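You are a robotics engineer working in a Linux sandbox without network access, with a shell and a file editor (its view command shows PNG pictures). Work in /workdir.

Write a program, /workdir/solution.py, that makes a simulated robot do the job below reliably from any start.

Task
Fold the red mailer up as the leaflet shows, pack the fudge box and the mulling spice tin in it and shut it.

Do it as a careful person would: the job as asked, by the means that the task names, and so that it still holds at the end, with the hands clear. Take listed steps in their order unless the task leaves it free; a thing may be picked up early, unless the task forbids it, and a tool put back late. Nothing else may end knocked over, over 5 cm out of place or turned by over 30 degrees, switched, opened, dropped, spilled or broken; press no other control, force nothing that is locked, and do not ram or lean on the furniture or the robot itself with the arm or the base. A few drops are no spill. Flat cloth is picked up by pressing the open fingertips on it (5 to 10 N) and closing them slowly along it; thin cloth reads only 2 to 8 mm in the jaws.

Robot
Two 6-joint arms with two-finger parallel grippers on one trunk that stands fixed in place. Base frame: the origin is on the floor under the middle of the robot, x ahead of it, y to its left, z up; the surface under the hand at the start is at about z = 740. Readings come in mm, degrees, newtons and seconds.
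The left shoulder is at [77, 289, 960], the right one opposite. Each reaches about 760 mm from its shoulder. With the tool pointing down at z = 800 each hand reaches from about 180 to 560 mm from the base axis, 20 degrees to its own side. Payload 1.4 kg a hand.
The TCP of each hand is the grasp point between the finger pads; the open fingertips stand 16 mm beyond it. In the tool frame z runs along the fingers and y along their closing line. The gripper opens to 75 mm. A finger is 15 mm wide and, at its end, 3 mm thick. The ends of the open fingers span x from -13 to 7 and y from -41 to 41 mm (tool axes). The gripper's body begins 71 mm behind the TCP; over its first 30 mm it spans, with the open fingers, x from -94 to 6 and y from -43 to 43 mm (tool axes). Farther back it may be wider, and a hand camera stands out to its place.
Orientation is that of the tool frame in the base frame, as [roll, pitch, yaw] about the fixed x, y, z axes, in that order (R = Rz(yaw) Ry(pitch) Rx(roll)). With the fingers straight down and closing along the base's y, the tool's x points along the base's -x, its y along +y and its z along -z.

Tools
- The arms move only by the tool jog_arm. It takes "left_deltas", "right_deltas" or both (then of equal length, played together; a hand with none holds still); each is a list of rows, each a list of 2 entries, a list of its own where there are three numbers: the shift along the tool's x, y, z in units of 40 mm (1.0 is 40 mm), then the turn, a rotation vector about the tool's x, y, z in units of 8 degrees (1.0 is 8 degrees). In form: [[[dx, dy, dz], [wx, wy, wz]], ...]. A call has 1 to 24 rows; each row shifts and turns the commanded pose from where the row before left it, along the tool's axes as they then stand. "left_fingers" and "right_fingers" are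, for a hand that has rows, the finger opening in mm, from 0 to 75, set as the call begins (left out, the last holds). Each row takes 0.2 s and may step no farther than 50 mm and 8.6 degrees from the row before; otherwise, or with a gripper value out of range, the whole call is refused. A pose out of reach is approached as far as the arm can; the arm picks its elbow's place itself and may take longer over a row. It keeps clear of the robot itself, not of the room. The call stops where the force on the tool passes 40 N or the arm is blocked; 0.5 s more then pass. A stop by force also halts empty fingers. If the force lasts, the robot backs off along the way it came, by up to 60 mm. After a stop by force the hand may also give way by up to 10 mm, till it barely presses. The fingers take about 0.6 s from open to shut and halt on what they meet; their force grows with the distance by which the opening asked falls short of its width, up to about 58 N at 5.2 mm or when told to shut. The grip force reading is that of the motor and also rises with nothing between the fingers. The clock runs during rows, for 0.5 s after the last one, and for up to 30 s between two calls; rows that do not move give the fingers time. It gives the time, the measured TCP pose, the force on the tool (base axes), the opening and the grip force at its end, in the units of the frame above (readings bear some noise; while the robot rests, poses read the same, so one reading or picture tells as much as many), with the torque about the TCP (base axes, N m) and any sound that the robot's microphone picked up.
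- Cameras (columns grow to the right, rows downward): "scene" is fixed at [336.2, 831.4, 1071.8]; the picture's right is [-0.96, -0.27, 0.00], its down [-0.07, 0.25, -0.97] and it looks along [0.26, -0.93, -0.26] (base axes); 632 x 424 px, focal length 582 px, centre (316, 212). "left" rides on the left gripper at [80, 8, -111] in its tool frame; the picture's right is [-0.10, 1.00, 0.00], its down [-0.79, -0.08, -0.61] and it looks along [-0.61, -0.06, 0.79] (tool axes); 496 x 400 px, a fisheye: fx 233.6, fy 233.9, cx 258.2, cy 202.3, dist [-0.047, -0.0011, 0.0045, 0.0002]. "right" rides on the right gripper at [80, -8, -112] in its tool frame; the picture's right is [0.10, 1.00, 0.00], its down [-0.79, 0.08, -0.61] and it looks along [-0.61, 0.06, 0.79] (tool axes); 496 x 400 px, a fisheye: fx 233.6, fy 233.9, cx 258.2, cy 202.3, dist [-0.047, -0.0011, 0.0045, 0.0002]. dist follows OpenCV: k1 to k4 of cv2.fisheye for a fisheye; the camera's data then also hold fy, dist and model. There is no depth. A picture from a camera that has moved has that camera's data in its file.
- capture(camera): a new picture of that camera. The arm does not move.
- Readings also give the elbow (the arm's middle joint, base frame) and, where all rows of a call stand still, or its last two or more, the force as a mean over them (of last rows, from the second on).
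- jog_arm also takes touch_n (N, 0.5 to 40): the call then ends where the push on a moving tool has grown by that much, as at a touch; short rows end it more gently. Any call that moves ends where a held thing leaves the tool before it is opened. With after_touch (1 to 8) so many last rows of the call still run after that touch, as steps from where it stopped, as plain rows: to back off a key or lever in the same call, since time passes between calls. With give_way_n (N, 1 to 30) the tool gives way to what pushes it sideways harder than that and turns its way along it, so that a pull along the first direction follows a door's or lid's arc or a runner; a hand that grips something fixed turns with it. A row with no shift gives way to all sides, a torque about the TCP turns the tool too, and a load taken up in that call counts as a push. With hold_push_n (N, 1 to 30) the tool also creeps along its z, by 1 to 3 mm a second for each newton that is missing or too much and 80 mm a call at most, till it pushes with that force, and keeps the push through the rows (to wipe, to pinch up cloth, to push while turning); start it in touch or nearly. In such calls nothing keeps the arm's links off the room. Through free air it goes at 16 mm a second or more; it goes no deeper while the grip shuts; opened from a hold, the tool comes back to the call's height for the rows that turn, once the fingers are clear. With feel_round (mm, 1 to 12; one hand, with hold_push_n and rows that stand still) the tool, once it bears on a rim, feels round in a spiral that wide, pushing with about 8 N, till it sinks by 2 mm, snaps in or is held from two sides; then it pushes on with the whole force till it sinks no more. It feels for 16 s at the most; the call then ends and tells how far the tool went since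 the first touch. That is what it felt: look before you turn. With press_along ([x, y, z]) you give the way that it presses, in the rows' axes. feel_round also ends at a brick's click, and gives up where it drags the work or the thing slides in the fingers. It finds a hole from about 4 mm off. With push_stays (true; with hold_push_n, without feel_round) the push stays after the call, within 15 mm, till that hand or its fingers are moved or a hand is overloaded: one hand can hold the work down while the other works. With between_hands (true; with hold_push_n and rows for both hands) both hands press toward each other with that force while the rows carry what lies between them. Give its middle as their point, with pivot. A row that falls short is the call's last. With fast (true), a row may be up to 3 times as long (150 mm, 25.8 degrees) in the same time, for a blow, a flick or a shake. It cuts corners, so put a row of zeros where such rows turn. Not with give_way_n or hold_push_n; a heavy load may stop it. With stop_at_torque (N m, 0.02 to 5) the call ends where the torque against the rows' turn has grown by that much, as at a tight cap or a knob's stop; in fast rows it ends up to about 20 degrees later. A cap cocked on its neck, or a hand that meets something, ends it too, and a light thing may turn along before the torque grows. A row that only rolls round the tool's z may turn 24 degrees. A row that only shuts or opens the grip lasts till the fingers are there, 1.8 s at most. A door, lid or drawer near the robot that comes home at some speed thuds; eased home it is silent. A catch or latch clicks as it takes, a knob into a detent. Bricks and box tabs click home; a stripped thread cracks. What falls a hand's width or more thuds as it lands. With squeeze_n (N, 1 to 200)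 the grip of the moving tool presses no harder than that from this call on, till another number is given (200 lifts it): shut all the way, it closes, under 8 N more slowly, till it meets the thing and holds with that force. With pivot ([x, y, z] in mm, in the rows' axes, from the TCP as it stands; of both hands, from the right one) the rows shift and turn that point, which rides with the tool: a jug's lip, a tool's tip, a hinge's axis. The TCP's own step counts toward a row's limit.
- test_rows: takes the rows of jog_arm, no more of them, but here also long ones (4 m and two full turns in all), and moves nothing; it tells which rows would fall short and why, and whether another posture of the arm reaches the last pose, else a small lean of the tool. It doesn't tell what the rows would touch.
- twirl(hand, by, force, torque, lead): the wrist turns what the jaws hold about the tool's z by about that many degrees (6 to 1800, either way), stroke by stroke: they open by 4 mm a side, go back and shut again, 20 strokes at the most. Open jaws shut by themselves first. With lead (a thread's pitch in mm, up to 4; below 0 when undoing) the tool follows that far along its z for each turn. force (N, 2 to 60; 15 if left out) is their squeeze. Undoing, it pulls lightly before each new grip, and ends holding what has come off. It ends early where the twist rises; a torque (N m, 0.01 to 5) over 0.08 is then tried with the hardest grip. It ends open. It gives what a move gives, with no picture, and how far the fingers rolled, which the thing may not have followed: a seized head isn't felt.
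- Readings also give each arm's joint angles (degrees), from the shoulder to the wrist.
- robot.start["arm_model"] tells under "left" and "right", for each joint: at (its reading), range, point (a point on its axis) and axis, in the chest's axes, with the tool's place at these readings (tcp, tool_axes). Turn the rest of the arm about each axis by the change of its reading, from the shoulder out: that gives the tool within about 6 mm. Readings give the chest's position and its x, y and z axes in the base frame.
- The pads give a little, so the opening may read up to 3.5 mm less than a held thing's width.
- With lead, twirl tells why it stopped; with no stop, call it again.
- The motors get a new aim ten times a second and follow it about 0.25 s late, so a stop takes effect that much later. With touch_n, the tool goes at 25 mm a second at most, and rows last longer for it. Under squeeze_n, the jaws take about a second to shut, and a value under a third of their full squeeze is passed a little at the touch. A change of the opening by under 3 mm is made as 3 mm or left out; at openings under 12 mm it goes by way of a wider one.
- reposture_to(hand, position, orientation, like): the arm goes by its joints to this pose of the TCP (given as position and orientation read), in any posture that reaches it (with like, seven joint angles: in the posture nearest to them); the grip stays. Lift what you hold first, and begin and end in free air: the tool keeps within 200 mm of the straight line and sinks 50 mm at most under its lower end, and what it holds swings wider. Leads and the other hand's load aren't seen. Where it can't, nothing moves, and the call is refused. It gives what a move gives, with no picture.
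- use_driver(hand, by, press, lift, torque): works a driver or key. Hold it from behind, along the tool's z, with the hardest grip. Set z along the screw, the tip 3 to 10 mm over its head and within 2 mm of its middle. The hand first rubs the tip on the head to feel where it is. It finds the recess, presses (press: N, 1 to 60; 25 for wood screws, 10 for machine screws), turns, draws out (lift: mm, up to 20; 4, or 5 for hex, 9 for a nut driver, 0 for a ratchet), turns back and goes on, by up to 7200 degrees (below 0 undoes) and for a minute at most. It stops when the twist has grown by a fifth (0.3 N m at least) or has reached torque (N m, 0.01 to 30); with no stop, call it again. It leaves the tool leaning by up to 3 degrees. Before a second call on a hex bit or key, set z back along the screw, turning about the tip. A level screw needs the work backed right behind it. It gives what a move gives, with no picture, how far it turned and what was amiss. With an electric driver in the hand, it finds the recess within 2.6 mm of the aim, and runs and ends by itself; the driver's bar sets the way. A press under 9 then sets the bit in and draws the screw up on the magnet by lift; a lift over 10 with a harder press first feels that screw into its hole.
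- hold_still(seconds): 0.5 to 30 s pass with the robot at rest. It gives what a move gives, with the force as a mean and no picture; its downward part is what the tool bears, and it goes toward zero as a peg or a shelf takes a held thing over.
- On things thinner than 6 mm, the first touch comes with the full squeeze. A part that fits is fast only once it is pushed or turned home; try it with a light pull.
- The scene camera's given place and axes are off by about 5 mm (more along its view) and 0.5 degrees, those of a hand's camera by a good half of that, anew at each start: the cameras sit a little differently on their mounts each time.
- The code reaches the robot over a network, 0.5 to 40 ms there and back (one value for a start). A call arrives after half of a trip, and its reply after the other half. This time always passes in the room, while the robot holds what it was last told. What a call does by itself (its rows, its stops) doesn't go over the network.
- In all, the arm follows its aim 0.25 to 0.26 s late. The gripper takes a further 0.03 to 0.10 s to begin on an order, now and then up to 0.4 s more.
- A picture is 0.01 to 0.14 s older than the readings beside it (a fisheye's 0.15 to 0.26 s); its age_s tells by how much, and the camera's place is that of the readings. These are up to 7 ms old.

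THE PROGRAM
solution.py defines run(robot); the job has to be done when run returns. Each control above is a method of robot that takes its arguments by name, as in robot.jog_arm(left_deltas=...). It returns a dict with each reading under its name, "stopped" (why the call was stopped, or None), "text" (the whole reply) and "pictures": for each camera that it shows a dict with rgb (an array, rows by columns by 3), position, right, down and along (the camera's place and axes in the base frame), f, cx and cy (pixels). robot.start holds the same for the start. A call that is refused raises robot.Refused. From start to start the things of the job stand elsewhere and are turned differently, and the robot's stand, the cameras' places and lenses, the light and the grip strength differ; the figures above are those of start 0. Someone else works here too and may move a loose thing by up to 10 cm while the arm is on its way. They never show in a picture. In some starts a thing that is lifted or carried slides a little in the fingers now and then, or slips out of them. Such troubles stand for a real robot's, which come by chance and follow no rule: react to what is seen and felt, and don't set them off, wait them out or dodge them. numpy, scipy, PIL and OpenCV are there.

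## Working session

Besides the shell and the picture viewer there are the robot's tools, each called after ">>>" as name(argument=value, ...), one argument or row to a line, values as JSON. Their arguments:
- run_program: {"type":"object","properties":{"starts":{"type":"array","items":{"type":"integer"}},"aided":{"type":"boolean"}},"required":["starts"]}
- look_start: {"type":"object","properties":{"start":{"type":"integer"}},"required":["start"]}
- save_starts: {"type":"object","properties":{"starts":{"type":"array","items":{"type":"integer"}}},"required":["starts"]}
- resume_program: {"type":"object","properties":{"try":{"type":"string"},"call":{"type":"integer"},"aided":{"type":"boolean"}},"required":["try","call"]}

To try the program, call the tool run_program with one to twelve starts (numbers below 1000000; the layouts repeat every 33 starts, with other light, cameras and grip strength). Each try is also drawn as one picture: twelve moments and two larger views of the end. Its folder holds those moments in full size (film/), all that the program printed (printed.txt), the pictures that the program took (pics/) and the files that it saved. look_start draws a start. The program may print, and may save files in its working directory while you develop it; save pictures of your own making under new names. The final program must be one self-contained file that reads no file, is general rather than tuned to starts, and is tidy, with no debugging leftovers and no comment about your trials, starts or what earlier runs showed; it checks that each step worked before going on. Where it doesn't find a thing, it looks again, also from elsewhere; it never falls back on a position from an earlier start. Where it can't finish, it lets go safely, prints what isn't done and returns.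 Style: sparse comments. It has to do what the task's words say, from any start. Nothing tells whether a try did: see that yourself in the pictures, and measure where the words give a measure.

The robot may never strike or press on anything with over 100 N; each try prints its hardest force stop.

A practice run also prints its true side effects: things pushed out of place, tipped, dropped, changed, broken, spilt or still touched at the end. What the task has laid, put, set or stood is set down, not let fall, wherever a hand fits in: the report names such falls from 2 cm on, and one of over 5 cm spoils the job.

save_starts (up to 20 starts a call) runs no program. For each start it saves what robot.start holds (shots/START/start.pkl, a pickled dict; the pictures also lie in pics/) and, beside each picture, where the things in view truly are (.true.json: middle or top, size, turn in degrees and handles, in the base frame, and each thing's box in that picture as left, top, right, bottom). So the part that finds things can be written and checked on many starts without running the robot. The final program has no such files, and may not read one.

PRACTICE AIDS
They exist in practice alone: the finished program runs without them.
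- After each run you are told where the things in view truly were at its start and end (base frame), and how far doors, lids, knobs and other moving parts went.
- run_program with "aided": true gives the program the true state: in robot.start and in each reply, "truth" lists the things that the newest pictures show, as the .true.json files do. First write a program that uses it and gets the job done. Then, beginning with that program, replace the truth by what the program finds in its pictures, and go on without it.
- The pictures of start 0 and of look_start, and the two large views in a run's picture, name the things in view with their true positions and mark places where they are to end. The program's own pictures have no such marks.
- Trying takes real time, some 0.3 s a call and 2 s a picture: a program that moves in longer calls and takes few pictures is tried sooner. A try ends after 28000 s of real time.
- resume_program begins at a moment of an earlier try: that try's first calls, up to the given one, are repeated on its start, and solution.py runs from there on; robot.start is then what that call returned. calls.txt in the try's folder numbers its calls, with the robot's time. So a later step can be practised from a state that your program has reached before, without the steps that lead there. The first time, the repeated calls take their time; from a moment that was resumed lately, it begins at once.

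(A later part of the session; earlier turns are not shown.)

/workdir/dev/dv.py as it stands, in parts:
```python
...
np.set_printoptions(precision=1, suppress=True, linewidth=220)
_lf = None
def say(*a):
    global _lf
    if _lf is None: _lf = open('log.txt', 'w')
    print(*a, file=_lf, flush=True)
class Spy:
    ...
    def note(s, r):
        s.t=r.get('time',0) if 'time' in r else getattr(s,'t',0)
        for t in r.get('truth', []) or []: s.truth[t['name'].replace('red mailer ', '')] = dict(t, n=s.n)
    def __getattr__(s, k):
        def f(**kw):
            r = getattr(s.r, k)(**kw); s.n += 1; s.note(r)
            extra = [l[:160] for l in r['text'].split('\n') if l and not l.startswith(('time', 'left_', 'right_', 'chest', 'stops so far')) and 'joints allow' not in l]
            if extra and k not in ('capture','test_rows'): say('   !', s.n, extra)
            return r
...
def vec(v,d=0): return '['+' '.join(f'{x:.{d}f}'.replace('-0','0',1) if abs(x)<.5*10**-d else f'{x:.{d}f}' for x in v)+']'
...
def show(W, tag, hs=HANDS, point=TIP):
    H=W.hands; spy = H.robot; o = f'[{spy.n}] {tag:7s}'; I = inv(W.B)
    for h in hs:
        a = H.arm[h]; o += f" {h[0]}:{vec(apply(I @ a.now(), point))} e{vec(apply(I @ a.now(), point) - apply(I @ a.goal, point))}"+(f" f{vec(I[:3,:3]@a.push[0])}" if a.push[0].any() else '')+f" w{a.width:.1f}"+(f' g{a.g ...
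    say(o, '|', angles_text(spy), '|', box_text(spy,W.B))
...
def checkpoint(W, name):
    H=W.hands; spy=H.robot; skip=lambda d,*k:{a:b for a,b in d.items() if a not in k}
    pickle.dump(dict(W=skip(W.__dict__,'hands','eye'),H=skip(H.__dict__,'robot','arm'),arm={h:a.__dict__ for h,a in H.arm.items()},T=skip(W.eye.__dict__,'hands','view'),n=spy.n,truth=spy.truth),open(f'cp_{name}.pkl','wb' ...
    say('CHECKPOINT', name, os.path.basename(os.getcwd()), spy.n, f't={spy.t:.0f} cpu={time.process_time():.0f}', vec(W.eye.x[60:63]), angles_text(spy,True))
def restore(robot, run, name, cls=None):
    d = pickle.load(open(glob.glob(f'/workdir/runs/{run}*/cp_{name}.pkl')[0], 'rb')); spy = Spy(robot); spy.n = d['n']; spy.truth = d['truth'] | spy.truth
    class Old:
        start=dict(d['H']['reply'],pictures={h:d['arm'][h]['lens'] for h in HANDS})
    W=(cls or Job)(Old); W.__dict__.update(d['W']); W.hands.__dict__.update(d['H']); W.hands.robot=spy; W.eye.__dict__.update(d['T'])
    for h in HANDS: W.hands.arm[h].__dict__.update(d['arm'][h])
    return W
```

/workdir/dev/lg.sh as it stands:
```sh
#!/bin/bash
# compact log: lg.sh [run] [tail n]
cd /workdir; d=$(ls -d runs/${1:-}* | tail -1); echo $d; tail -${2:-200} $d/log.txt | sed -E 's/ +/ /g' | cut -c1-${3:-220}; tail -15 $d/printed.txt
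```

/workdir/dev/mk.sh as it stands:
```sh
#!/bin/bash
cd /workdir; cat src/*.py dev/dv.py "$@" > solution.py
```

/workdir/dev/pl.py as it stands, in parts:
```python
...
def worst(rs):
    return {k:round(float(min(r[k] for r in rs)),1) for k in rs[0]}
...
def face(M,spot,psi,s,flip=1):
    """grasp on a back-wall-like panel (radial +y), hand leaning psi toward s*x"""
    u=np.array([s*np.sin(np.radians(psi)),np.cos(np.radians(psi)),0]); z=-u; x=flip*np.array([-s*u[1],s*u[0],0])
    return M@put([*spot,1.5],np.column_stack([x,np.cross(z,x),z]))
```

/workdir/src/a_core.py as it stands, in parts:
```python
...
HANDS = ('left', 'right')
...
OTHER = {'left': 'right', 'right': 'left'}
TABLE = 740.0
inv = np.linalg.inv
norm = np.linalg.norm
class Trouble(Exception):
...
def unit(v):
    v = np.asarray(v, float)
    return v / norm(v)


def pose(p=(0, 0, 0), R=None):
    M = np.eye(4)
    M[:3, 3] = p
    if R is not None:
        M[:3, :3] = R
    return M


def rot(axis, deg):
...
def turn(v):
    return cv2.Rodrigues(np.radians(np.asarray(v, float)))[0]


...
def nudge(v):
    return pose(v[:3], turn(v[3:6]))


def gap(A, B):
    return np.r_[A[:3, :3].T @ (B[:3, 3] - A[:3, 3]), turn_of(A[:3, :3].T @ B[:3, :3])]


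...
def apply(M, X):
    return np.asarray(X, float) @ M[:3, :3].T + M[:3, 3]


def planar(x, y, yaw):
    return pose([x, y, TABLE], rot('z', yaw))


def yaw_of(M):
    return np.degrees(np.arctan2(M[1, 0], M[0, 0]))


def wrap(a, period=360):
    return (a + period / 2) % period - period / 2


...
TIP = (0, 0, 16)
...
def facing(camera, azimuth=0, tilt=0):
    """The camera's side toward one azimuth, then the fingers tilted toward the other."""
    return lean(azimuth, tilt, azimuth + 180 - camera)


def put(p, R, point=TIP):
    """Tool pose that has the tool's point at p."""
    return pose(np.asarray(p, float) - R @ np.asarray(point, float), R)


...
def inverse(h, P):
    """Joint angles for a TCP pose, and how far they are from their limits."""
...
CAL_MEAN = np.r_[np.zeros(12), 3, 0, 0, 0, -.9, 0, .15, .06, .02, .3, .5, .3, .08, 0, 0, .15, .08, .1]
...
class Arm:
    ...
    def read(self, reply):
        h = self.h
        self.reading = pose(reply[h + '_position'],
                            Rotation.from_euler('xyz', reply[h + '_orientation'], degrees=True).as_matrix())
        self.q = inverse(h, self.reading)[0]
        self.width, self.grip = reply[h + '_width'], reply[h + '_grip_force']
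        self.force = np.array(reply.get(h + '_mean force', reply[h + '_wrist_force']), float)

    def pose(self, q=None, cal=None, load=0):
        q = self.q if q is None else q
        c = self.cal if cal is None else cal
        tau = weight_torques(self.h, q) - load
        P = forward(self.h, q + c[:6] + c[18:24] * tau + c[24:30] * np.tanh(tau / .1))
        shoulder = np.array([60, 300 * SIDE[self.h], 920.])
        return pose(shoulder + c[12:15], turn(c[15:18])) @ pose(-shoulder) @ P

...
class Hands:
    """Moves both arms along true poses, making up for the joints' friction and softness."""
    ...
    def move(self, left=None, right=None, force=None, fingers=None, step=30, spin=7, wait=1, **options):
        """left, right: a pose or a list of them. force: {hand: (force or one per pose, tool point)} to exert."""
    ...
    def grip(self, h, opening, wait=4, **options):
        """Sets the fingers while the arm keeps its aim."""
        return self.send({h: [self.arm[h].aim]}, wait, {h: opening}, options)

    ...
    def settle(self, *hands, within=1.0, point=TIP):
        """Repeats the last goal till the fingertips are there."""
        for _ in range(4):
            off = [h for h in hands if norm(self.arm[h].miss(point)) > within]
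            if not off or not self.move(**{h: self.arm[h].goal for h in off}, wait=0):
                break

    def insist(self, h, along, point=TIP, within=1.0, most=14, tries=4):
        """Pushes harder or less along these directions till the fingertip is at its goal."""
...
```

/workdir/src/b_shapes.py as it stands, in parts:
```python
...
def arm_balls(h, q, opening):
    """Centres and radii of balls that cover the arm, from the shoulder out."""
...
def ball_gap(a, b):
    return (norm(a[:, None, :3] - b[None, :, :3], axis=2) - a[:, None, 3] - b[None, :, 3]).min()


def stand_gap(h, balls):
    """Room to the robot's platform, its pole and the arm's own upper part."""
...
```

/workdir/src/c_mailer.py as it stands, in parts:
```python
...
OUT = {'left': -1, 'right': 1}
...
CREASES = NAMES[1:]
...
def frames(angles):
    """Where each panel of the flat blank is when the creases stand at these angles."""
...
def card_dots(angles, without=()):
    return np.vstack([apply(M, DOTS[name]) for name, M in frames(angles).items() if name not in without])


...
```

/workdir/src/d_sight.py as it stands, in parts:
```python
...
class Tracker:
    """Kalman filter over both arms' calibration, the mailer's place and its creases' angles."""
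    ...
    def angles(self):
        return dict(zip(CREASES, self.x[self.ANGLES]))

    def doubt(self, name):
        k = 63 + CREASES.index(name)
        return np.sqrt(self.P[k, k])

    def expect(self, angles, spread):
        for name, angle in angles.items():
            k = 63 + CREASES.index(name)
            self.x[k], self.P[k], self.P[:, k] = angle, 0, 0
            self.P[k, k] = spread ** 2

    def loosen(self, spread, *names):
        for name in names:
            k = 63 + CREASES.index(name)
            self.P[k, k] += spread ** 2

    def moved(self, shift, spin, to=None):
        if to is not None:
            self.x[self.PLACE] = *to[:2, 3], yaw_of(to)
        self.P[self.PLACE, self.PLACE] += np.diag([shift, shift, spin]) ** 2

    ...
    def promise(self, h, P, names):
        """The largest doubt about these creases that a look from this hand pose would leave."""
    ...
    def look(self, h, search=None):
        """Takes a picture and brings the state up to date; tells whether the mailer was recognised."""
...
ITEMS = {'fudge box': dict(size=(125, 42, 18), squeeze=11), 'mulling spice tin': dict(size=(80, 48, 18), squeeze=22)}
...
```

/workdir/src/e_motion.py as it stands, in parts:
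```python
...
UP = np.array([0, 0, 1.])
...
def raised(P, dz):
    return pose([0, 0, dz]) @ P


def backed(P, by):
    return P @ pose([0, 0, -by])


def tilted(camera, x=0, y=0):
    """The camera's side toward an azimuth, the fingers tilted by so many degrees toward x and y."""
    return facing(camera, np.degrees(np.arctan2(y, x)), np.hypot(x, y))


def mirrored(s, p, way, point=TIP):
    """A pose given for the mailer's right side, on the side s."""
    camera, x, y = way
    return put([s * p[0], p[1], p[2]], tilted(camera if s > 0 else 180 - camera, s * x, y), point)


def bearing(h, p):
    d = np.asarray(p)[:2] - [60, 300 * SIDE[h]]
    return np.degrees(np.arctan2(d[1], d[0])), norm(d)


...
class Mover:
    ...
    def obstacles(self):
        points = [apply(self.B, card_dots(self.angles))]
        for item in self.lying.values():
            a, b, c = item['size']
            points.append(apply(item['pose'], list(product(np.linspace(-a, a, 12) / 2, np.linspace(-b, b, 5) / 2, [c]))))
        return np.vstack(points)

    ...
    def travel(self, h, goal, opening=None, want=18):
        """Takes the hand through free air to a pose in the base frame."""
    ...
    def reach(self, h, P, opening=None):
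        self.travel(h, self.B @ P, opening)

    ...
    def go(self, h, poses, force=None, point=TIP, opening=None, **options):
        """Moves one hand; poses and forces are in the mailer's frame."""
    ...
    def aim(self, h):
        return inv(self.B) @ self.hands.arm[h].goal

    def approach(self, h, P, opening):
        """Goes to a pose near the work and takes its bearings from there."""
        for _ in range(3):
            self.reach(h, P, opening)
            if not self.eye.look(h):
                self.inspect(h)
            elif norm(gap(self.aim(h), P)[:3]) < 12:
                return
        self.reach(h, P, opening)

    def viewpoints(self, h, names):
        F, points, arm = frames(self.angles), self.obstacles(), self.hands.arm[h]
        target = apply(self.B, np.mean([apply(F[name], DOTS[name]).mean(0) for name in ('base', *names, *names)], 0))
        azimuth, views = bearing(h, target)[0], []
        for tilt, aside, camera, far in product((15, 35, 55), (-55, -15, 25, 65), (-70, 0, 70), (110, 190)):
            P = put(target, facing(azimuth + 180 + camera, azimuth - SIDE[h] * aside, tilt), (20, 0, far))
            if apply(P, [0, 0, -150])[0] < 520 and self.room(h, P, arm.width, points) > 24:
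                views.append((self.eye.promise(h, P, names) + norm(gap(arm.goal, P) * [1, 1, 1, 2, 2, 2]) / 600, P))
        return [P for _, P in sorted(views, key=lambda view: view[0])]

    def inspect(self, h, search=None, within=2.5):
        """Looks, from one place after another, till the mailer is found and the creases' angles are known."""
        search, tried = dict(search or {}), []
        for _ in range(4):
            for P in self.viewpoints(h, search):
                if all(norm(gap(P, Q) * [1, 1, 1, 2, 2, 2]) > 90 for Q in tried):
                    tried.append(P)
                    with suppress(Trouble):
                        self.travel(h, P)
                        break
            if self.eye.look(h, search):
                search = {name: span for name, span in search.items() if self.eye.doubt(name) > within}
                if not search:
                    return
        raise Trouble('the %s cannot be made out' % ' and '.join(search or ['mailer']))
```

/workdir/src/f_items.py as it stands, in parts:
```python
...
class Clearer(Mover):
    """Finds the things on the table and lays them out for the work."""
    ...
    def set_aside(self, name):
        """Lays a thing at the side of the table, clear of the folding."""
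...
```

View /workdir/runs/064_start2/film.png

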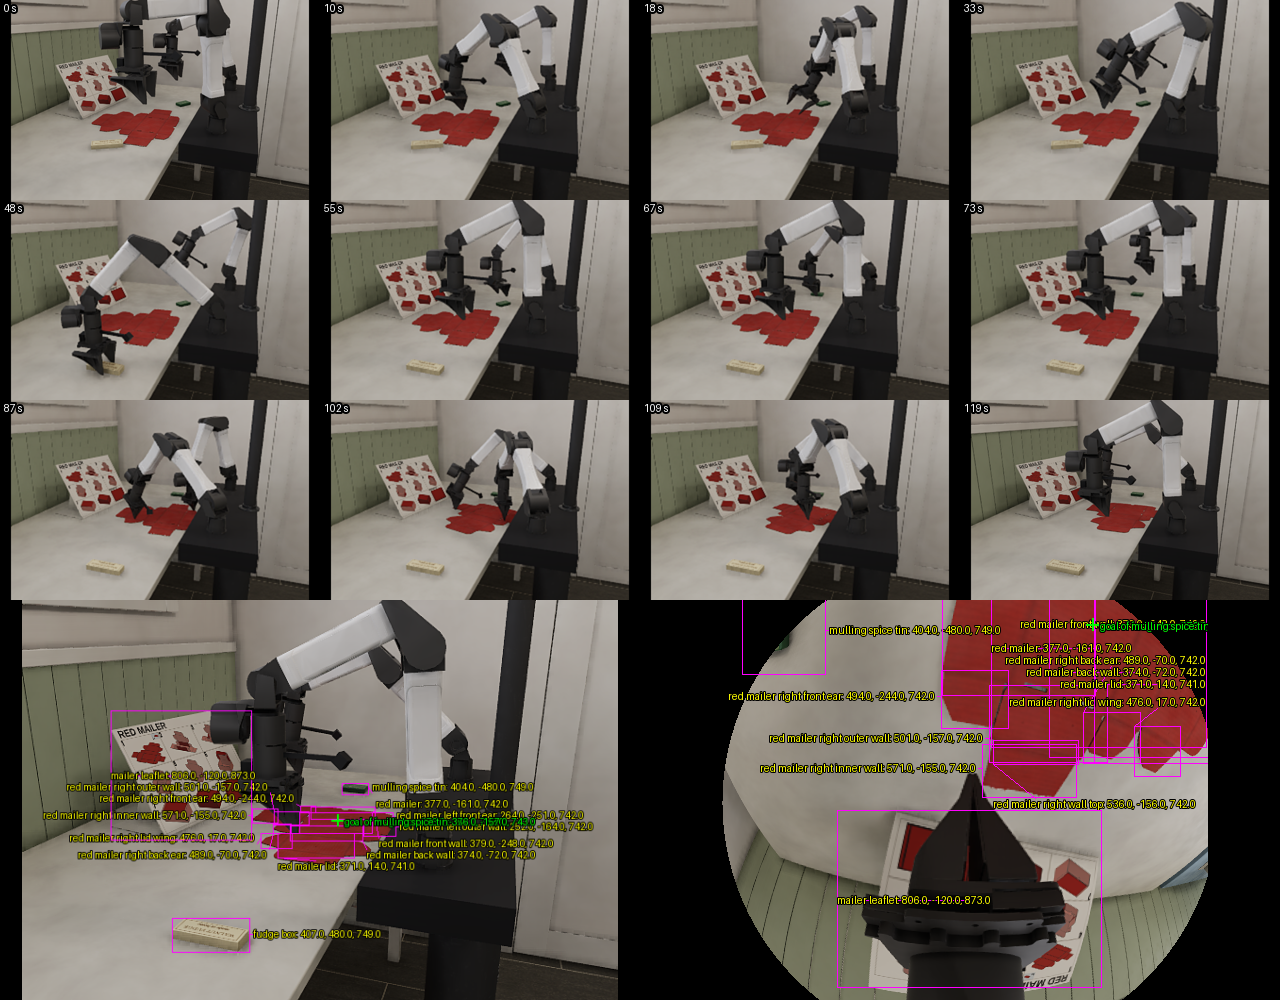

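```bash
cd /workdir
cat > src/g_tray.py <<'EOF'


# ---------------------------------------------------------------- folding the tray

WORK_TRAY = planar(430, 0, -90)
EAR_WAYS = {  # height of the push, then the ear's angle with the hand's way of leaning
    'front': (35, [(-12, -88, -25, 16), (40, -88, -25, 15), (85, -88, -29, 18), (125, -94, -38, 16), (157, -96, -35, 2)]),
    'back': (18, [(-14, -86, -63, 3), (40, -114, -47, 4), (85, -135, -31, 18), (125, -145, -15, 25), (157, -135, 5, 38)])}
ROLL_UP = [  # the three creases, place of the fingertip on the inner wall, opening, the hand's lean, force
    (15, 3, 3, 205, -14, 0, -62, 9, .7), (30, 8, 8, 205, -14, 0, -65, 10, 1), (48, 17, 16, 205, -14, 0, -60, 13, 1.3),
    (65, 28, 26, 205, -12, 0, -50, 21, 1.6), (78, 37, 34, 203, -6, 25, -40, 29, 2), (88, 45, 42, 201, 2, 52, -32, 36, 2.5)]


def crease_moment(length, angle, rest=0):
    """N mm with which a crease of this length resists."""
    return length / 30 * np.clip(angle - rest, 0, 12 + .4 * max(angle - 12, 0))


def on_panel(name, angle, point):
    """A point of the flat blank when this panel stands at the angle, and the way into its outer face."""
    M = frames({name: angle})[name]
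    return apply(M, point), M[:3, 2]


def along_keys(keys, value):
    keys = np.array(keys, float)
    return [np.interp(value, keys[:, 0], column) for column in keys.T[1:]]


def wall_grasp(x, camera, leaning, angle):
    M = frames({'front wall': angle})['front wall'] @ inv(frames({'front wall': 90})['front wall'])
    return M @ put([x, -56.5, 37.5], tilted(camera, leaning, 0))


def side_creases(side):
    return [side + part for part in (' outer wall', ' wall top', ' inner wall')]


class Folder(Clearer):
    """Folds the blank into an open tray."""

    def __init__(self, robot):
        super().__init__(robot)
        self.holding, self.locked = {}, set()

    def measure(self, h, spans, within=2.5):
        """spans: for each crease that has changed, the least, the likeliest and the largest angle."""
        for name, (low, likely, high) in spans.items():
            self.eye.expect({name: likely}, (high - low) / 5)
        self.inspect(h, {name: (span[0], span[2]) for name, span in spans.items()}, within)

    def pinch_up(self, spot, outward, sideways, press, squeeze):
        """Stands one fingertip on the spot, pinches the flap's edge with the other and rolls it up."""
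        h, out = 'right', np.array([0, outward, 0.])
        arm, R = self.hands.arm[h], turn(out * sideways) @ facing(180)
        standing = lambda width: (0, -np.sign(R[:, 1] @ out) * width / 2, 16)
        rolled = lambda p, a, width=75: put(p, turn(np.cross(out, UP) * a) @ R, standing(width))
        p = np.array([*spot, 3 + abs(sideways) / 10])
        self.approach(h, rolled(p + 50 * UP, -2.8), 75)
        self.go(h, rolled(p + 10 * UP, -2.8))
        self.hands.settle(h)
        self.go(h, rolled(p - 2 * UP, -2.8), step=5, wait=0)
        self.go(h, rolled(p, -2.8), force=-press * UP, point=standing(75))
        self.hands.grip(h, 0, wait=8, squeeze_n=squeeze)
        tip = standing(arm.width)
        show(self, 'pinched', [h], tip) #dev
        p[:2] = apply(self.at(h), tip)[:2]
        self.go(h, [rolled(p, a, arm.width) for a in np.linspace(3, 50, 7)], force=-press * UP, point=tip, spin=8, wait=0)
        show(self, 'rolled', [h], tip) #dev
        self.go(h, [raised(self.at(h), z) for z in (8, 20, 65)], opening=75, wait=0)
        self.eye.moved(3, 1.5)

    def lift_front_wall(self):
        for tries in range(6):
            if self.angles['front wall'] > 26 - 2 * tries:
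                return
            self.pinch_up((-30, -49), -1, 6, 18, 14)
            self.measure('right', {'front wall': (-4, 22, 52)})
        raise Trouble('the front wall does not come up')

    def hold_base(self):
        P = put([0, -30, 3.5], tilted(180, 4, 33))
        self.reach('right', raised(P, 60), 0)
        self.go('right', [raised(P, 8), raised(P, -1)], step=10, wait=0)
        self.go('right', P, force=-16 * UP)

    def leave_base(self):
        P = self.aim('right')
        self.go('right', [raised(P, 4), backed(P, 70), pose([0, -90, -10]) @ backed(P, 110)])

    def lift_back_wall(self):
        """Ends with the right hand holding the base down."""
        for _ in range(4):
            self.pinch_up((104, 45), 1, -12, 20, 12)
            self.eye.expect({'back wall': 16}, 3)
            self.hold_base()
            self.measure('left', {'back wall': (-2, 16, 40)}, 1.5)
            if self.angles['back wall'] > 11.5:
                return
            self.rest('left')
            self.leave_base()
        raise Trouble('the back wall does not come up')

    def overfold_back_wall(self, newtons):
        rest = self.angles['back wall']

        def at(angle, radius, tilt):
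            p, inward = on_panel('back wall', angle, (0, 56.5 + radius, -3))
            return put(p, tilted(180, 8, -tilt)), inward * crease_moment(180, angle, rest) / radius

        keys = [(34, 185, 80), (43, 130, 80), (54, 70, 72), (72, 52, 62), (90, 50, 55), (110, 50, 47), (127, 50, 40)]
        keys = [key for key in keys if key[0] > rest]
        start = pose([0, 40, 0]) @ at(*keys[0])[0]
        if rest < 30:
            start = put([0, 315, max(30, 200 * np.sin(np.radians(rest)) - 22)], tilted(180, 8, -77))
        self.approach('left', start, 0)
        if rest < 30:
            self.go('left', pose([0, -70, 0]) @ start)
        poses, forces = zip(*(at(*key) for key in keys))
        self.go('left', list(poses), force=forces, step=18)
        show(self, 'b127') #dev
        self.leave_base()
        for angle, share in ((140, .4), (149, .7), (152, 1)):
            P, push = at(angle, 52, 32)
            self.go('left', P, force=newtons * share * unit(unit(push) - .6 * UP), step=8, wait=2)
            show(self, 'b%d' % angle, ['left']) #dev
        self.go('left', [at(angle, 50, tilt)[0] for angle, tilt in ((140, 35), (115, 45), (90, 55), (70, 62))], step=15)
        self.go('left', pose([0, 60, 20]) @ self.aim('left'))
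        self.eye.moved(5, 3)
        self.eye.loosen(2, 'lid')
        self.measure('right', {'back wall': (50, 82, 102), 'left back ear': (-40, -10, 8), 'right back ear': (-40, -10, 8)}, 4)

    def backstop(self, height):
        """The left hand's shut fingers stand behind the back wall."""
        P = put(on_panel('back wall', self.angles['back wall'], (10, 56.5 + height, -4))[0], tilted(180, 3, -50))
        self.approach('left', pose([0, 30, 15]) @ P, 0)
        self.go('left', P, step=10)
        return P

    def overfold_front_wall(self, newtons):
        rest, R = self.angles['front wall'], tilted(180, 0, 10)
        edge = on_panel('front wall', rest, (0, -120, 0))[0]
        self.approach('right', put([25, edge[1] - 26, 75], R), 0)
        stop = self.backstop(7)
        self.go('right', put([25, edge[1] - 16, np.clip(edge[2] - 12, 9, 40)], R))
        for angle, y, z in ((45, -98, 24), (60, -82, 32), (90, -61, 45), (120, -36, 44), (135, -25, 38)):
            if angle > rest + 8:
                push = on_panel('front wall', max(angle, 90), (0, 0, 0))[1] * crease_moment(180, angle, rest) / 48
                self.hands.move(left=self.B @ stop, right=self.B @ put([25, y, z], R), step=12, wait=0,
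                                force={'right': (self.B[:3, :3] @ push, TIP), 'left': (-self.B[:3, 1] * push[1], TIP)})
                show(self, 'f%d' % angle) #dev
        for angle, share in ((142, .5), (148, 1)):
            p, inward = on_panel('front wall', angle, (25, -108.5, -2))
            self.go('right', put(p, R), force=newtons * share * unit(inward - .6 * UP), step=8, wait=2)
            show(self, 'f%d' % angle) #dev
        self.go('right', [put([25, y, z], R) for y, z in ((-30, 42), (-62, 52), (-90, 60), (-100, 95))], step=15)
        self.go('left', pose([0, 50, 25]) @ stop)
        self.eye.moved(5, 3)
        self.eye.loosen(5, 'back wall')
        self.measure('right', {'front wall': (30, 80, 102), 'left front ear': (-30, -4, 8), 'right front ear': (-30, -4, 8)}, 4)

    def fold_back_wall(self):
        if self.angles['back wall'] < 11.5:
            self.lift_back_wall()
        elif self.angles['back wall'] < 80:
            self.hold_base()
        for newtons in (24, 30, 33):
            if self.angles['back wall'] >= 80:
                return
            if newtons > 24:
                self.hold_base()
            self.overfold_back_wall(newtons)
        if self.angles['back wall'] < 72:
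            raise Trouble('the back wall does not stay up')

    def fold_front_wall(self):
        for newtons in (17, 24, 30):
            if self.angles['front wall'] >= 70:
                return
            self.overfold_front_wall(newtons)
        if self.angles['front wall'] < 62:
            raise Trouble('the front wall does not stay up')

    def take(self, h, P, way_in, opening, width):
        """Grips the mailer at P, coming from the shifted pose; P may depend on what the look shows."""
        for _ in range(3):
            self.approach(h, lambda: way_in(P()), opening)
            self.go(h, P(), step=15)
            self.hands.settle(h, within=1.5)
            self.hands.grip(h, 0, wait=7, squeeze_n=30)
            show(self, 'took', [h]) #dev
            if -2.5 < self.hands.arm[h].width - width < 2:
                self.holding[h] = way_in
                self.eye.rocking = .4
                self.eye.moved(1.5, 1)
                return
            self.hands.grip(h, opening, squeeze_n=200)
            self.go(h, way_in(self.aim(h)))
            self.eye.moved(6, 3)
        raise Trouble('the %s hand gets no hold of the mailer' % h)

    def let_go(self, h):
        if h in self.holding:
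            self.go(h, self.aim(h), wait=0)
            self.hands.grip(h, 36, squeeze_n=200)
            self.go(h, self.holding.pop(h)(self.aim(h)))
            self.eye.rocking = .4 if self.holding else .1
            self.eye.moved(1.5, 1)

    def hold_front(self, h, grasp, angle, goal=None):
        """Grips the front wall, stands it at the angle and slides the mailer to the goal."""
        if h not in self.holding:
            self.take(h, lambda: wall_grasp(*grasp, self.angles['front wall']), lambda P: raised(P, 55), 36, 3)
        B, P = self.B, wall_grasp(*grasp, angle)
        if goal is not None:
            shift, by = (goal - B)[:2, 3], wrap(yaw_of(goal) - yaw_of(B))
            self.hands.move(**{h: [planar(*(B[:2, 3] + shift * t), yaw_of(B) + by * t) @ P for t in np.linspace(0, 1, 9)]},
                            step=25, spin=6)
            self.eye.moved(5, 3, goal)
            self.eye.loosen(4, 'back wall')
        self.go(h, P, force=-6 * UP)
        self.eye.expect({'front wall': angle}, 2.5)
        show(self, 'held', [h]) #dev

    def turn_lid_away(self):
        if abs(wrap(yaw_of(self.B) + 90)) > 55:
            self.rest('left')
            self.hold_front('right', (20, 180, 0), 80, planar(415, -20, -50))
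            self.free_front('right')
        self.rest('right')
        self.hold_front('left', (-40, 180, 35), 86, WORK_TRAY)

    def free_front(self, h):
        self.let_go(h)
        self.eye.loosen(7, 'front wall')

    def overfold_ear(self, side, which, peak):
        s, name, (height, ways) = OUT[side], '%s %s ear' % (side, which), EAR_WAYS[which]
        rest, y = self.angles[name], (56.5 + height) * (1 if which == 'back' else -1)

        def at(angle):
            M = frames({**self.angles, name: angle})[name]
            R = mirrored(s, UP, along_keys(ways, angle))[:3, :3]
            return put(apply(M, (s * 130, y, -4)), R), M[:3, 2] * crease_moment(55, angle, rest) / 40

        self.approach(side, lambda: backed(at(self.angles[name] - 14)[0], 55), 0)
        poses, forces = zip(*map(at, [self.angles[name] - 14, *(a for a in (15, 40, 65, 85, 105, 125) if a > rest), peak]))
        self.go(side, list(poses), force=forces, step=12)
        show(self, 'ear', [side]) #dev
        self.hands.insist(side, self.B[:3, :3] @ unit(forces[-1]), most=6)
        show(self, 'insist', [side]) #dev
        P = at(peak - 8)[0]
        self.go(side, [P, raised(P, 25), raised(P, 80)], step=15)
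        self.eye.moved(2, 1.5)
        self.eye.loosen(6, which + ' wall')
        self.measure(side, {name: (-20, 84, 120)}, 4)

    def fold_ears(self, side):
        for which in ('back', 'front'):
            name, peak = '%s %s ear' % (side, which), 150
            for tries in range(4):
                if self.angles[name] > 77 - 3 * tries:
                    break
                peak = min(peak + 1.4 * (85 - self.angles[name]) * (tries > 0 and self.angles[name] > 55), 172)
                self.overfold_ear(side, which, peak)
            else:
                if self.angles[name] < 65:
                    raise Trouble('the %s does not stay folded' % name)

    def right_back_wall(self, side):
        """Eases the back wall upright, so that its ear fits under the side's top."""
        at = lambda x, angle, off: mirrored(OUT[side], on_panel('back wall', angle, (x, 82.5, -off))[0], (-86, -63, 3))
        self.approach(side, lambda: at(150, self.angles['back wall'] - 14, 14), 0)
        self.go(side, at(80, self.angles['back wall'] - 14, 14))
        self.go(side, at(80, 94, 5), force=[0, -4, 0], step=8)
        show(self, 'upright', [side]) #dev
        self.go(side, [at(80, 70, 14), at(160, 70, 14)])
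        self.eye.expect({'back wall': 84}, 4)

    def get_under_side(self, side):
        """The holding hand tips the tray so that the other's fingertips can slide under the flap."""
        s, holder = OUT[side], OTHER[side]
        under = lambda x, z: mirrored(s, (x, -14, z), (-90, -60, 9))
        self.approach(side, under(258, 28), 0)
        G, edge = self.aim(holder), pose([-s * 93.3, 0, 0])
        tipped = lambda a: edge @ pose(R=rot('y', -s * a)) @ inv(edge) @ G
        self.go(holder, [tipped(a) for a in (3, 5, 7)], force=-4 * UP, step=8, spin=3)
        show(self, 'tipped') #dev
        self.go(side, [under(235, 12), under(203, 12)], step=20)
        self.go(holder, [tipped(a) for a in (5, 3, 0)], force=-4 * UP, step=8, spin=3, wait=0)
        self.go(holder, G, force=-9 * UP)
        self.eye.moved(2, 1)
        self.eye.expect(dict(zip(side_creases(side), (6, 1, 1))), 2.5)
        self.eye.look(side)

    def roll_side(self, side):
        """Curls the side over the ears, forks it, and presses it down with the palm till its tabs click."""
        s, names, clicks = OUT[side], side_creases(side), self.hands.clicks
        for *angles, x, y, opening, tilt_x, tilt_y, newtons in ROLL_UP:
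            M, tip = frames(dict(zip(names, angles)))[names[2]], (0, s * (opening / 2 + 1.5 * (opening > 0)), 16)
            P = put(apply(M, (s * x, y, -2)), mirrored(s, UP, (-90, tilt_x, tilt_y))[:3, :3], tip)
            self.go(side, P, force=newtons * M[:3, 2], point=tip, opening=opening, step=12, wait=2 * (opening > 0))
            show(self, 's%d' % angles[0], [side], tip) #dev
        for y, z, opening, tilt, newtons in ((8, 38, 50, -22, 2), (12, 28, 46, -12, 2.5), (14, 19, 40, -4, 2), (14, 11, 36, 0, 4),
                                             (17, 11, 22, 0, 4), (17, 11, 7, 0, 4), (17, 11, 7, 0, 16), (17, 11, 13, 0, 16),
                                             (17, 11, 22, 0, 16)):
            tip = (0, -s * max(opening, 9.5) / 2, 16)
            self.go(side, mirrored(s, (95, y, z), (-90, tilt, 42), tip), force=-newtons * UP, point=tip, opening=opening,
                    step=6, wait=4)
            show(self, 'w%d' % opening, [side], tip) #dev
        self.go(side, self.at(side), wait=0)
        self.go(side, backed(self.aim(side), 80))
        self.eye.moved(2, 1.5)
        return self.hands.clicks > clicks

    def fold_side(self, side):
        names = side_creases(side)
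        if side not in self.locked:
            if not self.locked:
                self.right_back_wall(side)
            self.get_under_side(side)
            if not self.roll_side(side):
                raise Trouble('the %s side does not lock' % side)
            self.eye.expect({**dict.fromkeys(names, 90), side + ' front ear': 90, side + ' back ear': 90}, 1.5)
            self.eye.expect({'front wall': 88.5, 'back wall': 88.5}, 2)
            self.inspect(side)
            self.locked.add(side)

    def hold_side(self, h):
        P = mirrored(OUT[h], (90, 0, 30), (-90, 0, 35))
        if h not in self.holding:
            self.take(h, lambda: P, lambda Q: backed(Q, 60), 34, 9)
        self.go(h, P, force=-6 * UP)

    def fold_right_ears(self):
        self.turn_lid_away()
        self.fold_ears('right')

    def hand_over_front(self):
        if 'right' not in self.holding:
            self.free_front('left')
            self.rest('left')
        self.hold_front('right', (40, 0, -35), 86)

    def fold_left_ears(self):
        self.hand_over_front()
        self.fold_ears('left')

    def fold_left_side(self):
        self.hand_over_front()
        self.hold_front('right', (40, 0, -35), 90)
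        self.fold_side('left')

    def fold_right_side(self):
        self.let_go('right')
        self.rest('right')
        self.hold_side('left')
        self.fold_side('right')
        self.let_go('left')
EOF
python - <<'EOF'
p='/workdir/src/e_motion.py'; s=open(p).read()
old=s[s.index("    def approach("):s.index("    def viewpoints(")]
new='''    def approach(self, h, P, opening):
        """Goes to a pose near the work, or to the one that a function gives, and takes its bearings from there."""
        wanted = P if callable(P) else lambda: P
        for _ in range(3):
            self.reach(h, wanted(), opening)
            if not self.eye.look(h):
                self.inspect(h)
            elif norm(gap(self.aim(h), wanted())[:3]) < 12:
                return
        self.reach(h, wanted(), opening)

'''
s=s.replace(old,new)
s=s.replace("""        azimuth, views = bearing(h, target)[0], []
""","""        azimuth, views = bearing(h, target)[0], [(self.eye.promise(h, arm.goal, names) - .3, arm.goal)]
""")
s=s.replace("""                    with suppress(Trouble):
                        self.travel(h, P)
                        break
""","""                    with suppress(Trouble):
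                        if P is not self.hands.arm[h].goal:
                            self.travel(h, P)
                        break
""")
s=s.replace("""        points = [apply(self.B, card_dots(self.angles))]
""","""        unsure = {name: self.eye.doubt(name) for name in CREASES if self.eye.doubt(name) > 3.5}
        points = [apply(self.B, card_dots({name: angle + k * unsure.get(name, 0) for name, angle in self.angles.items()}))
                  for k in ((0, -1, 1) if unsure else (0,))]
""")
open(p,'w').write(s)
p='/workdir/dev/dv.py'; s=open(p).read()
s=s.replace("r = getattr(s.r, k)(**kw); s.n += 1; s.note(r)","t0=time.time(); r = getattr(s.r, k)(**kw); s.n += 1; s.note(r); _real[k]=_real.get(k,0)+time.time()-t0; _count[k]=_count.get(k,0)+1")
s=s.replace("say('   !', s.n, extra)","say('   !', s.n, [e[:110] for e in extra], *([vec(r[h+'_wrist_force']) for h in HANDS] if r.get('stopped') else []))")
s=s.replace("_lf = None\n","_lf = None; _real={}; _count={}\n",1)
s=s.replace("cpu={time.process_time():.0f}'","cpu={time.process_time():.0f}', {k[:3]:(_count[k],round(v)) for k,v in _real.items()}")
open(p,'w').write(s)
EOF
cat > dev/e41.py <<'EOF'
Job=Folder
def run(robot):
    W=restore(robot,'064','laid')
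    try:
        for f in (W.lift_front_wall,W.fold_back_wall,W.fold_front_wall,W.fold_right_ears,W.fold_left_ears,W.fold_left_side,W.fold_right_side):
            f(); checkpoint(W,f.__name__)
    except Exception: say(traceback.format_exc())
EOF
dev/mk.sh dev/e41.py; python -c "import solution"
```

```text
(no output)
```

```bash
cd /workdir; cat > dev/dry.py <<'EOF'
"""Kinematic dry run: python dev/dry.py start [start...]"""
import glob,pickle,json,sys,time,traceback
import os; os.chdir('/workdir')
for f in sorted(glob.glob('src/*.py')): exec(compile(open(f).read(),f,'exec'))
np.set_printoptions(precision=0, suppress=True, linewidth=220)
V='-v' in sys.argv
say=lambda *a:print('   ',*a)
show=snap=report_item=checkpoint=lambda *a,**k:None
CAL_MEAN[12:]=0
class Fake:
    class Refused(Exception): pass
    def __init__(s,st):
        s.start=st; s.r={k:v for k,v in st.items() if k!='pictures'}; s.t=0; s.n=0; s.pics=0; s.closed={h:0 for h in HANDS}; s.worst={}; s.tag=''; s.leaf=None
        s.P={h:pose(st[h+'_position'],Rotation.from_euler('xyz',st[h+'_orientation'],degrees=True).as_matrix()) for h in HANDS}
    def note(s,k,v):
        if v<s.worst.get(k,(1e9,))[0]: s.worst[k]=(round(v),s.where)
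    def jog_arm(s,**o):
        s.n+=1; s.r['text']=''; s.r['stopped']=None; f=sys._getframe()
        while f and f.f_code.co_name in ('jog_arm','send','move','go','travel','reach','approach','settle','grip','insist','inspect','measure','rest'): f=f.f_back
        s.where=f'{f.f_code.co_name}:{f.f_lineno}'
        for h in HANDS:
            if h+'_fingers' in o:
                w=o[h+'_fingers']; s.r[h+'_width']=max(w,s.closed[h]) if o.get('squeeze_n',200)<200 else w
                if w==13: s.r['text']='click'
        for i in range(max(len(o.get(h+'_deltas',[])) for h in HANDS)):
            s.t+=.2; b={}
            for h in HANDS:
                if h+'_deltas' in o: d=o[h+'_deltas'][i]; s.P[h]=s.P[h]@nudge(np.r_[np.array(d[0])*40,np.array(d[1])*8])
                q,m=inverse(h,s.P[h]); b[h]=arm_balls(h,q,s.r[h+'_width'])
                if h+'_deltas' in o:
                    s.note('joint',m); s.note('stand',stand_gap(h,b[h]))
                    if s.leaf is not None: s.note('leaf',ball_gap(b[h],s.leaf))
            s.note('arms',ball_gap(b['left'],b['right']))
        if s.leaf is not None and hasattr(s,'W'): s.note('card-leaf',ball_gap(np.c_[(X:=apply(s.W.B,card_dots(s.W.angles))[::3]),0*X[:,0]],s.leaf))
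        s.t+=.5
        for h in HANDS: s.r[h+'_position']=s.P[h][:3,3].tolist(); s.r[h+'_orientation']=Rotation.from_matrix(s.P[h][:3,:3]).as_euler('xyz',degrees=True).tolist()
        return dict(s.r)
    def capture(s,camera): s.pics+=1; return s.start
    def hold_still(s,seconds): return dict(s.r)
def fake_look(self,h,search=None,**k):
    R=self.hands.robot; R.pics+=1
    if self.P[62,62]>90**2: self.x[60:63]=R.box
    if search: 
        p=self.promise(h,self.hands.arm[h].goal,list(search))
        if V or p>3: say('look',h,list(search),'promise %.1f'%p)
    self.P=np.diag(np.minimum(np.diag(self.P),1)); self.view=self.hands; return True
Tracker.look=fake_look
View=lambda hands,h:hands
near_edge=lambda v:v.robot.edge
def find_item(v,name,floor=TABLE,**k):
    W=v.robot.W; it=W.lying.get(name) or getattr(W,'packed',{}).get(name) or v.robot.items[name]; return dict(it)
_aims=Hands.aims_for
def aims_for(self,h,poses,pushes,point): self.arm[h].drag*=0; return _aims(self,h,poses,0*pushes,point)
Hands.aims_for=aims_for
_take=Folder.take; _pick=Clearer.pick
def take(self,h,P,way,opening,width): self.hands.robot.closed[h]=width; return _take(self,h,P,way,opening,width)
def pick(self,h,name): self.hands.robot.closed[h]=ITEMS[name]['size'][1]; return _pick(self,h,name)
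Folder.take=take; Clearer.pick=pick
def setup(s):
    st=pickle.load(open(f'shots/{s}/start.pkl','rb')); R=Fake(st)
    T={t['name']:t for f in glob.glob(f'shots/{s}/pics/*.true.json') for t in json.load(open(f))['things']}; m=T['red mailer']; R.box=[*m['centre'][:2],m['yaw']]
    R.items={n:dict(pose=planar(*T[n]['centre'][:2],T[n]['yaw']),size=ITEMS[n]['size'],error=1,whole=True) for n in ITEMS}; R.edge=230; R.T=T
    return R
if __name__=='__main__':
  for s in [int(a) for a in sys.argv[1:] if a.isdigit()]:
    R=setup(s); W=R.W=globals().get('Packer',Folder)(R); t0=time.time(); print('start',s,np.array(R.box))
    steps=[W.survey,*[lambda n=n:W.set_aside(n) for n in ITEMS],W.lay_out_blank]
    if '-1' not in sys.argv: steps+=[getattr(W,n) for n in 'lift_front_wall fold_back_wall fold_front_wall fold_right_ears fold_left_ears fold_left_side fold_right_side pack_both fold_tuck fold_wings turn_for_shutting shut'.split() if hasattr(W,n)]
    try:
        for f in steps:
            f()
            if V or '-1' not in sys.argv: print(f.__name__,f't={R.t:.0f} n={R.n} pics={R.pics} cpu={time.time()-t0:.0f}',{k:v for k,v in R.worst.items() if v[0]<12}); R.worst={}
    except Exception: print(traceback.format_exc()[-700:])
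    if '-1' in sys.argv: print(f't={R.t:.0f} n={R.n} pics={R.pics} cpu={time.time()-t0:.0f}',{k:v for k,v in R.worst.items() if v[0]<12})
EOF
timeout 500 python dev/dry.py 2 -v; python - <<'EOF'
import json,glob
for s in range(33):
    T={t['name']:t for f in glob.glob(f'/workdir/shots/{s}/pics/*.true.json') for t in json.load(open(f))['things']}
    l=T.get('mailer leaflet'); 
    if s==2: print(l)
    print(s,l and ([round(x) for x in l['centre']],round(l['yaw'])),end='; ')
EOF
```

```text
start 2 [394.  55. -88.]
survey t=27 n=9 pics=9 cpu=0 {'joint': (9, 'survey:51')}
<lambda> t=43 n=18 pics=9 cpu=1 {}
<lambda> t=59 n=27 pics=9 cpu=1 {}
    drag [-114   86] [190   0] 8 of 8
    drag [-114   86] [190   0] 13 of 13
    drag [106 185] [-114  -86] 3 of 3
lay_out_blank t=97 n=47 pics=18 cpu=2 {'arms': (11, 'drag:204')}
    look right ['front wall'] promise 1.7
    look right ['front wall'] promise 1.7
    look right ['front wall'] promise 1.7
lift_front_wall t=136 n=71 pics=24 cpu=3 {}
    look left ['back wall'] promise 1.5
    look right ['back wall', 'left back ear', 'right back ear'] promise 1.7
fold_back_wall t=177 n=92 pics=28 cpu=5 {}
    look right ['front wall', 'left front ear', 'right front ear'] promise 1.8
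fold_front_wall t=197 n=106 pics=31 cpu=5 {}
    look right ['right back ear'] promise 1.2
    look right ['right front ear'] promise 2.2
fold_right_ears t=248 n=128 pics=37 cpu=7 {'arms': (-14, 'overfold_ear:253')}
    look left ['left back ear'] promise 1.3
    look left ['left front ear'] promise 2.3
fold_left_ears t=288 n=144 pics=42 cpu=8 {'arms': (-14, 'overfold_ear:253')}
fold_left_side t=333 n=173 pics=46 cpu=9 {}
fold_right_side t=389 n=207 pics=50 cpu=10 {}
0 None; 1 None; None
2 None; 3 None; 4 None; 5 None; 6 None; 7 None; 8 None; 9 None; 10 None; 11 None; 12 None; 13 None; 14 None; 15 None; 16 None; 17 None; 18 None; 19 None; 20 None; 21 None; 22 None; 23 None; 24 None; 25 None; 26 None; 27 None; 28 None; 29 None; 30 None; 31 None; 32 None; 
```

>>> resume_program(
  try="064_start2",
  call=71,
  aided=true,
)

```text
start 2: the program ran to its end; ended at 330 s after 123 calls; force stops 1, the hardest at 40 N; side effects: gift box front is still touched; picture: runs/065_start2/film.png
truly, at the start (base frame, mm): red mailer middle [394.0, 55.0, 741.0], turned -88.0 degrees; fudge box middle [485.0, 322.0, 749.0], turned 28.0 degrees; red mailer inside top [398.0, 55.0, 743.0], turned -88.0 degrees; mulling spice tin middle [320.0, -296.0, 749.0], turned -126.0 degrees; red mailer right front ear middle [312.0, -63.0, 741.0], turned to -0.0 degrees (shut 90.0, open 0.0); red mailer right inner wall middle [402.0, -139.0, 741.0], turned to 0.0 degrees (shut 90.0, open 0.0); red mailer right wall top middle [401.0, -105.0, 741.0], turned to 0.0 degrees (shut 90.0, open 0.0); red mailer right outer wall middle [399.0, -70.0, 741.0], turned to -0.0 degrees (shut 90.0, open 0.0); red mailer front wall middle [306.0, 51.0, 741.0], turned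 to 0.0 degrees (shut 90.0, open 0.0); red mailer right back ear middle [485.0, -56.0, 741.0], turned to 0.0 degrees (shut 90.0, open 0.0); red mailer back wall middle [482.0, 59.0, 741.0], turned to -0.0 degrees (shut 90.0, open 0.0); red mailer right lid wing middle [573.0, -43.0, 741.0], turned to 0.0 degrees (shut 90.0, open 0.0); red mailer left front ear middle [303.0, 166.0, 741.0], turned to -0.0 degrees (shut 90.0, open 0.0); red mailer left outer wall middle [389.0, 180.0, 741.0], turned to -0.0 degrees (shut 90.0, open 0.0); red mailer lid middle [568.0, 62.0, 741.0], turned to -0.0 degrees (shut 90.0, open 0.0); red mailer left inner wall middle [386.0, 249.0, 741.0], turned to 0.0 degrees (shut 90.0, open 0.0)
truly, at the end (base frame, mm): red mailer middle [432.0, 4.0, 741.0], turned -89.0 degrees; fudge box middle [407.0, 480.0, 749.0], turned 0.0 degrees; red mailer inside top [436.0, 5.0, 743.0], turned -89.0 degrees; mulling spice tin middle [404.0, -480.0, 749.0], turned 179.0 degrees; red mailer front wall middle [373.0, 4.0, 773.0], turned to 85.6 degrees (shut 90.0, open 0.0); red mailer left front ear middle [372.0, 119.0, 772.0], turned to -0.7 degrees (shut 90.0, open 0.0); red mailer right front ear middle [399.0, -86.0, 773.0], turned to 90.0 degrees (shut 90.0, open 0.0); red mailer left outer wall middle [431.0, 129.0, 742.0], turned to 0.6 degrees (shut 90.0, open 0.0); red mailer right back ear middle [479.0, -88.0, 779.0], turned to 83.3 degrees (shut 90.0, open 0.0); red mailer left wall top middle [431.0, 164.0, 742.0], turned to 0.0 degrees (shut 90.0, open 0.0); red mailer back wall middle [502.0, 5.0, 770.0], turned to 65.4 degrees (shut 90.0, open 0.0); red mailer right outer wall middle [433.0, -121.0, 742.0], turned to 0.6 degrees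 (shut 90.0, open 0.0); red mailer right lid wing middle [539.0, -100.0, 849.0], turned to 0.0 degrees (shut 90.0, open 0.0); red mailer left back ear middle [501.0, 120.0, 769.0], turned to -2.0 degrees (shut 90.0, open 0.0); red mailer lid middle [538.0, 5.0, 849.0], turned to -0.2 degrees (shut 90.0, open 0.0); red mailer right wall top middle [434.0, -155.0, 742.0], turned to 0.8 degrees (shut 90.0, open 0.0)
truly, parts that move: red mailer right front ear turns from 90 (shut) to 0 (open) degrees: -0 at the start, -9.5 to 172 on the way, 90 at the end; red mailer right inner wall turns from 90 (shut) to 0 (open) degrees: 0 at the start, 0 to 0.9 on the way, 0.8 at the end; red mailer right wall top turns from 90 (shut) to 0 (open) degrees: 0 at the start, -0.1 to 1.1 on the way, 0.8 at the end; red mailer right outer wall turns from 90 (shut) to 0 (open) degrees: -0 at the start, -0 to 0.6 on the way, 0.6 at the end; red mailer front wall turns from 90 (shut) to 0 (open) degrees: 0 at the start, 0 to 142.1 on the way, 85.6 at the end; red mailer right back ear turns from 90 (shut) to 0 (open) degrees: 0 at the start, -14.1 to 156.9 on the way, 83.3 at the end; red mailer back wall turns from 90 (shut) to 0 (open) degrees: -0 at the start, -0 to 143.7 on the way, 65.4 at the end; red mailer right lid wing turns from 90 (shut) to 0 (open) degrees: 0 at the start, 0 to 0.1 on the way, 0 at the end
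```

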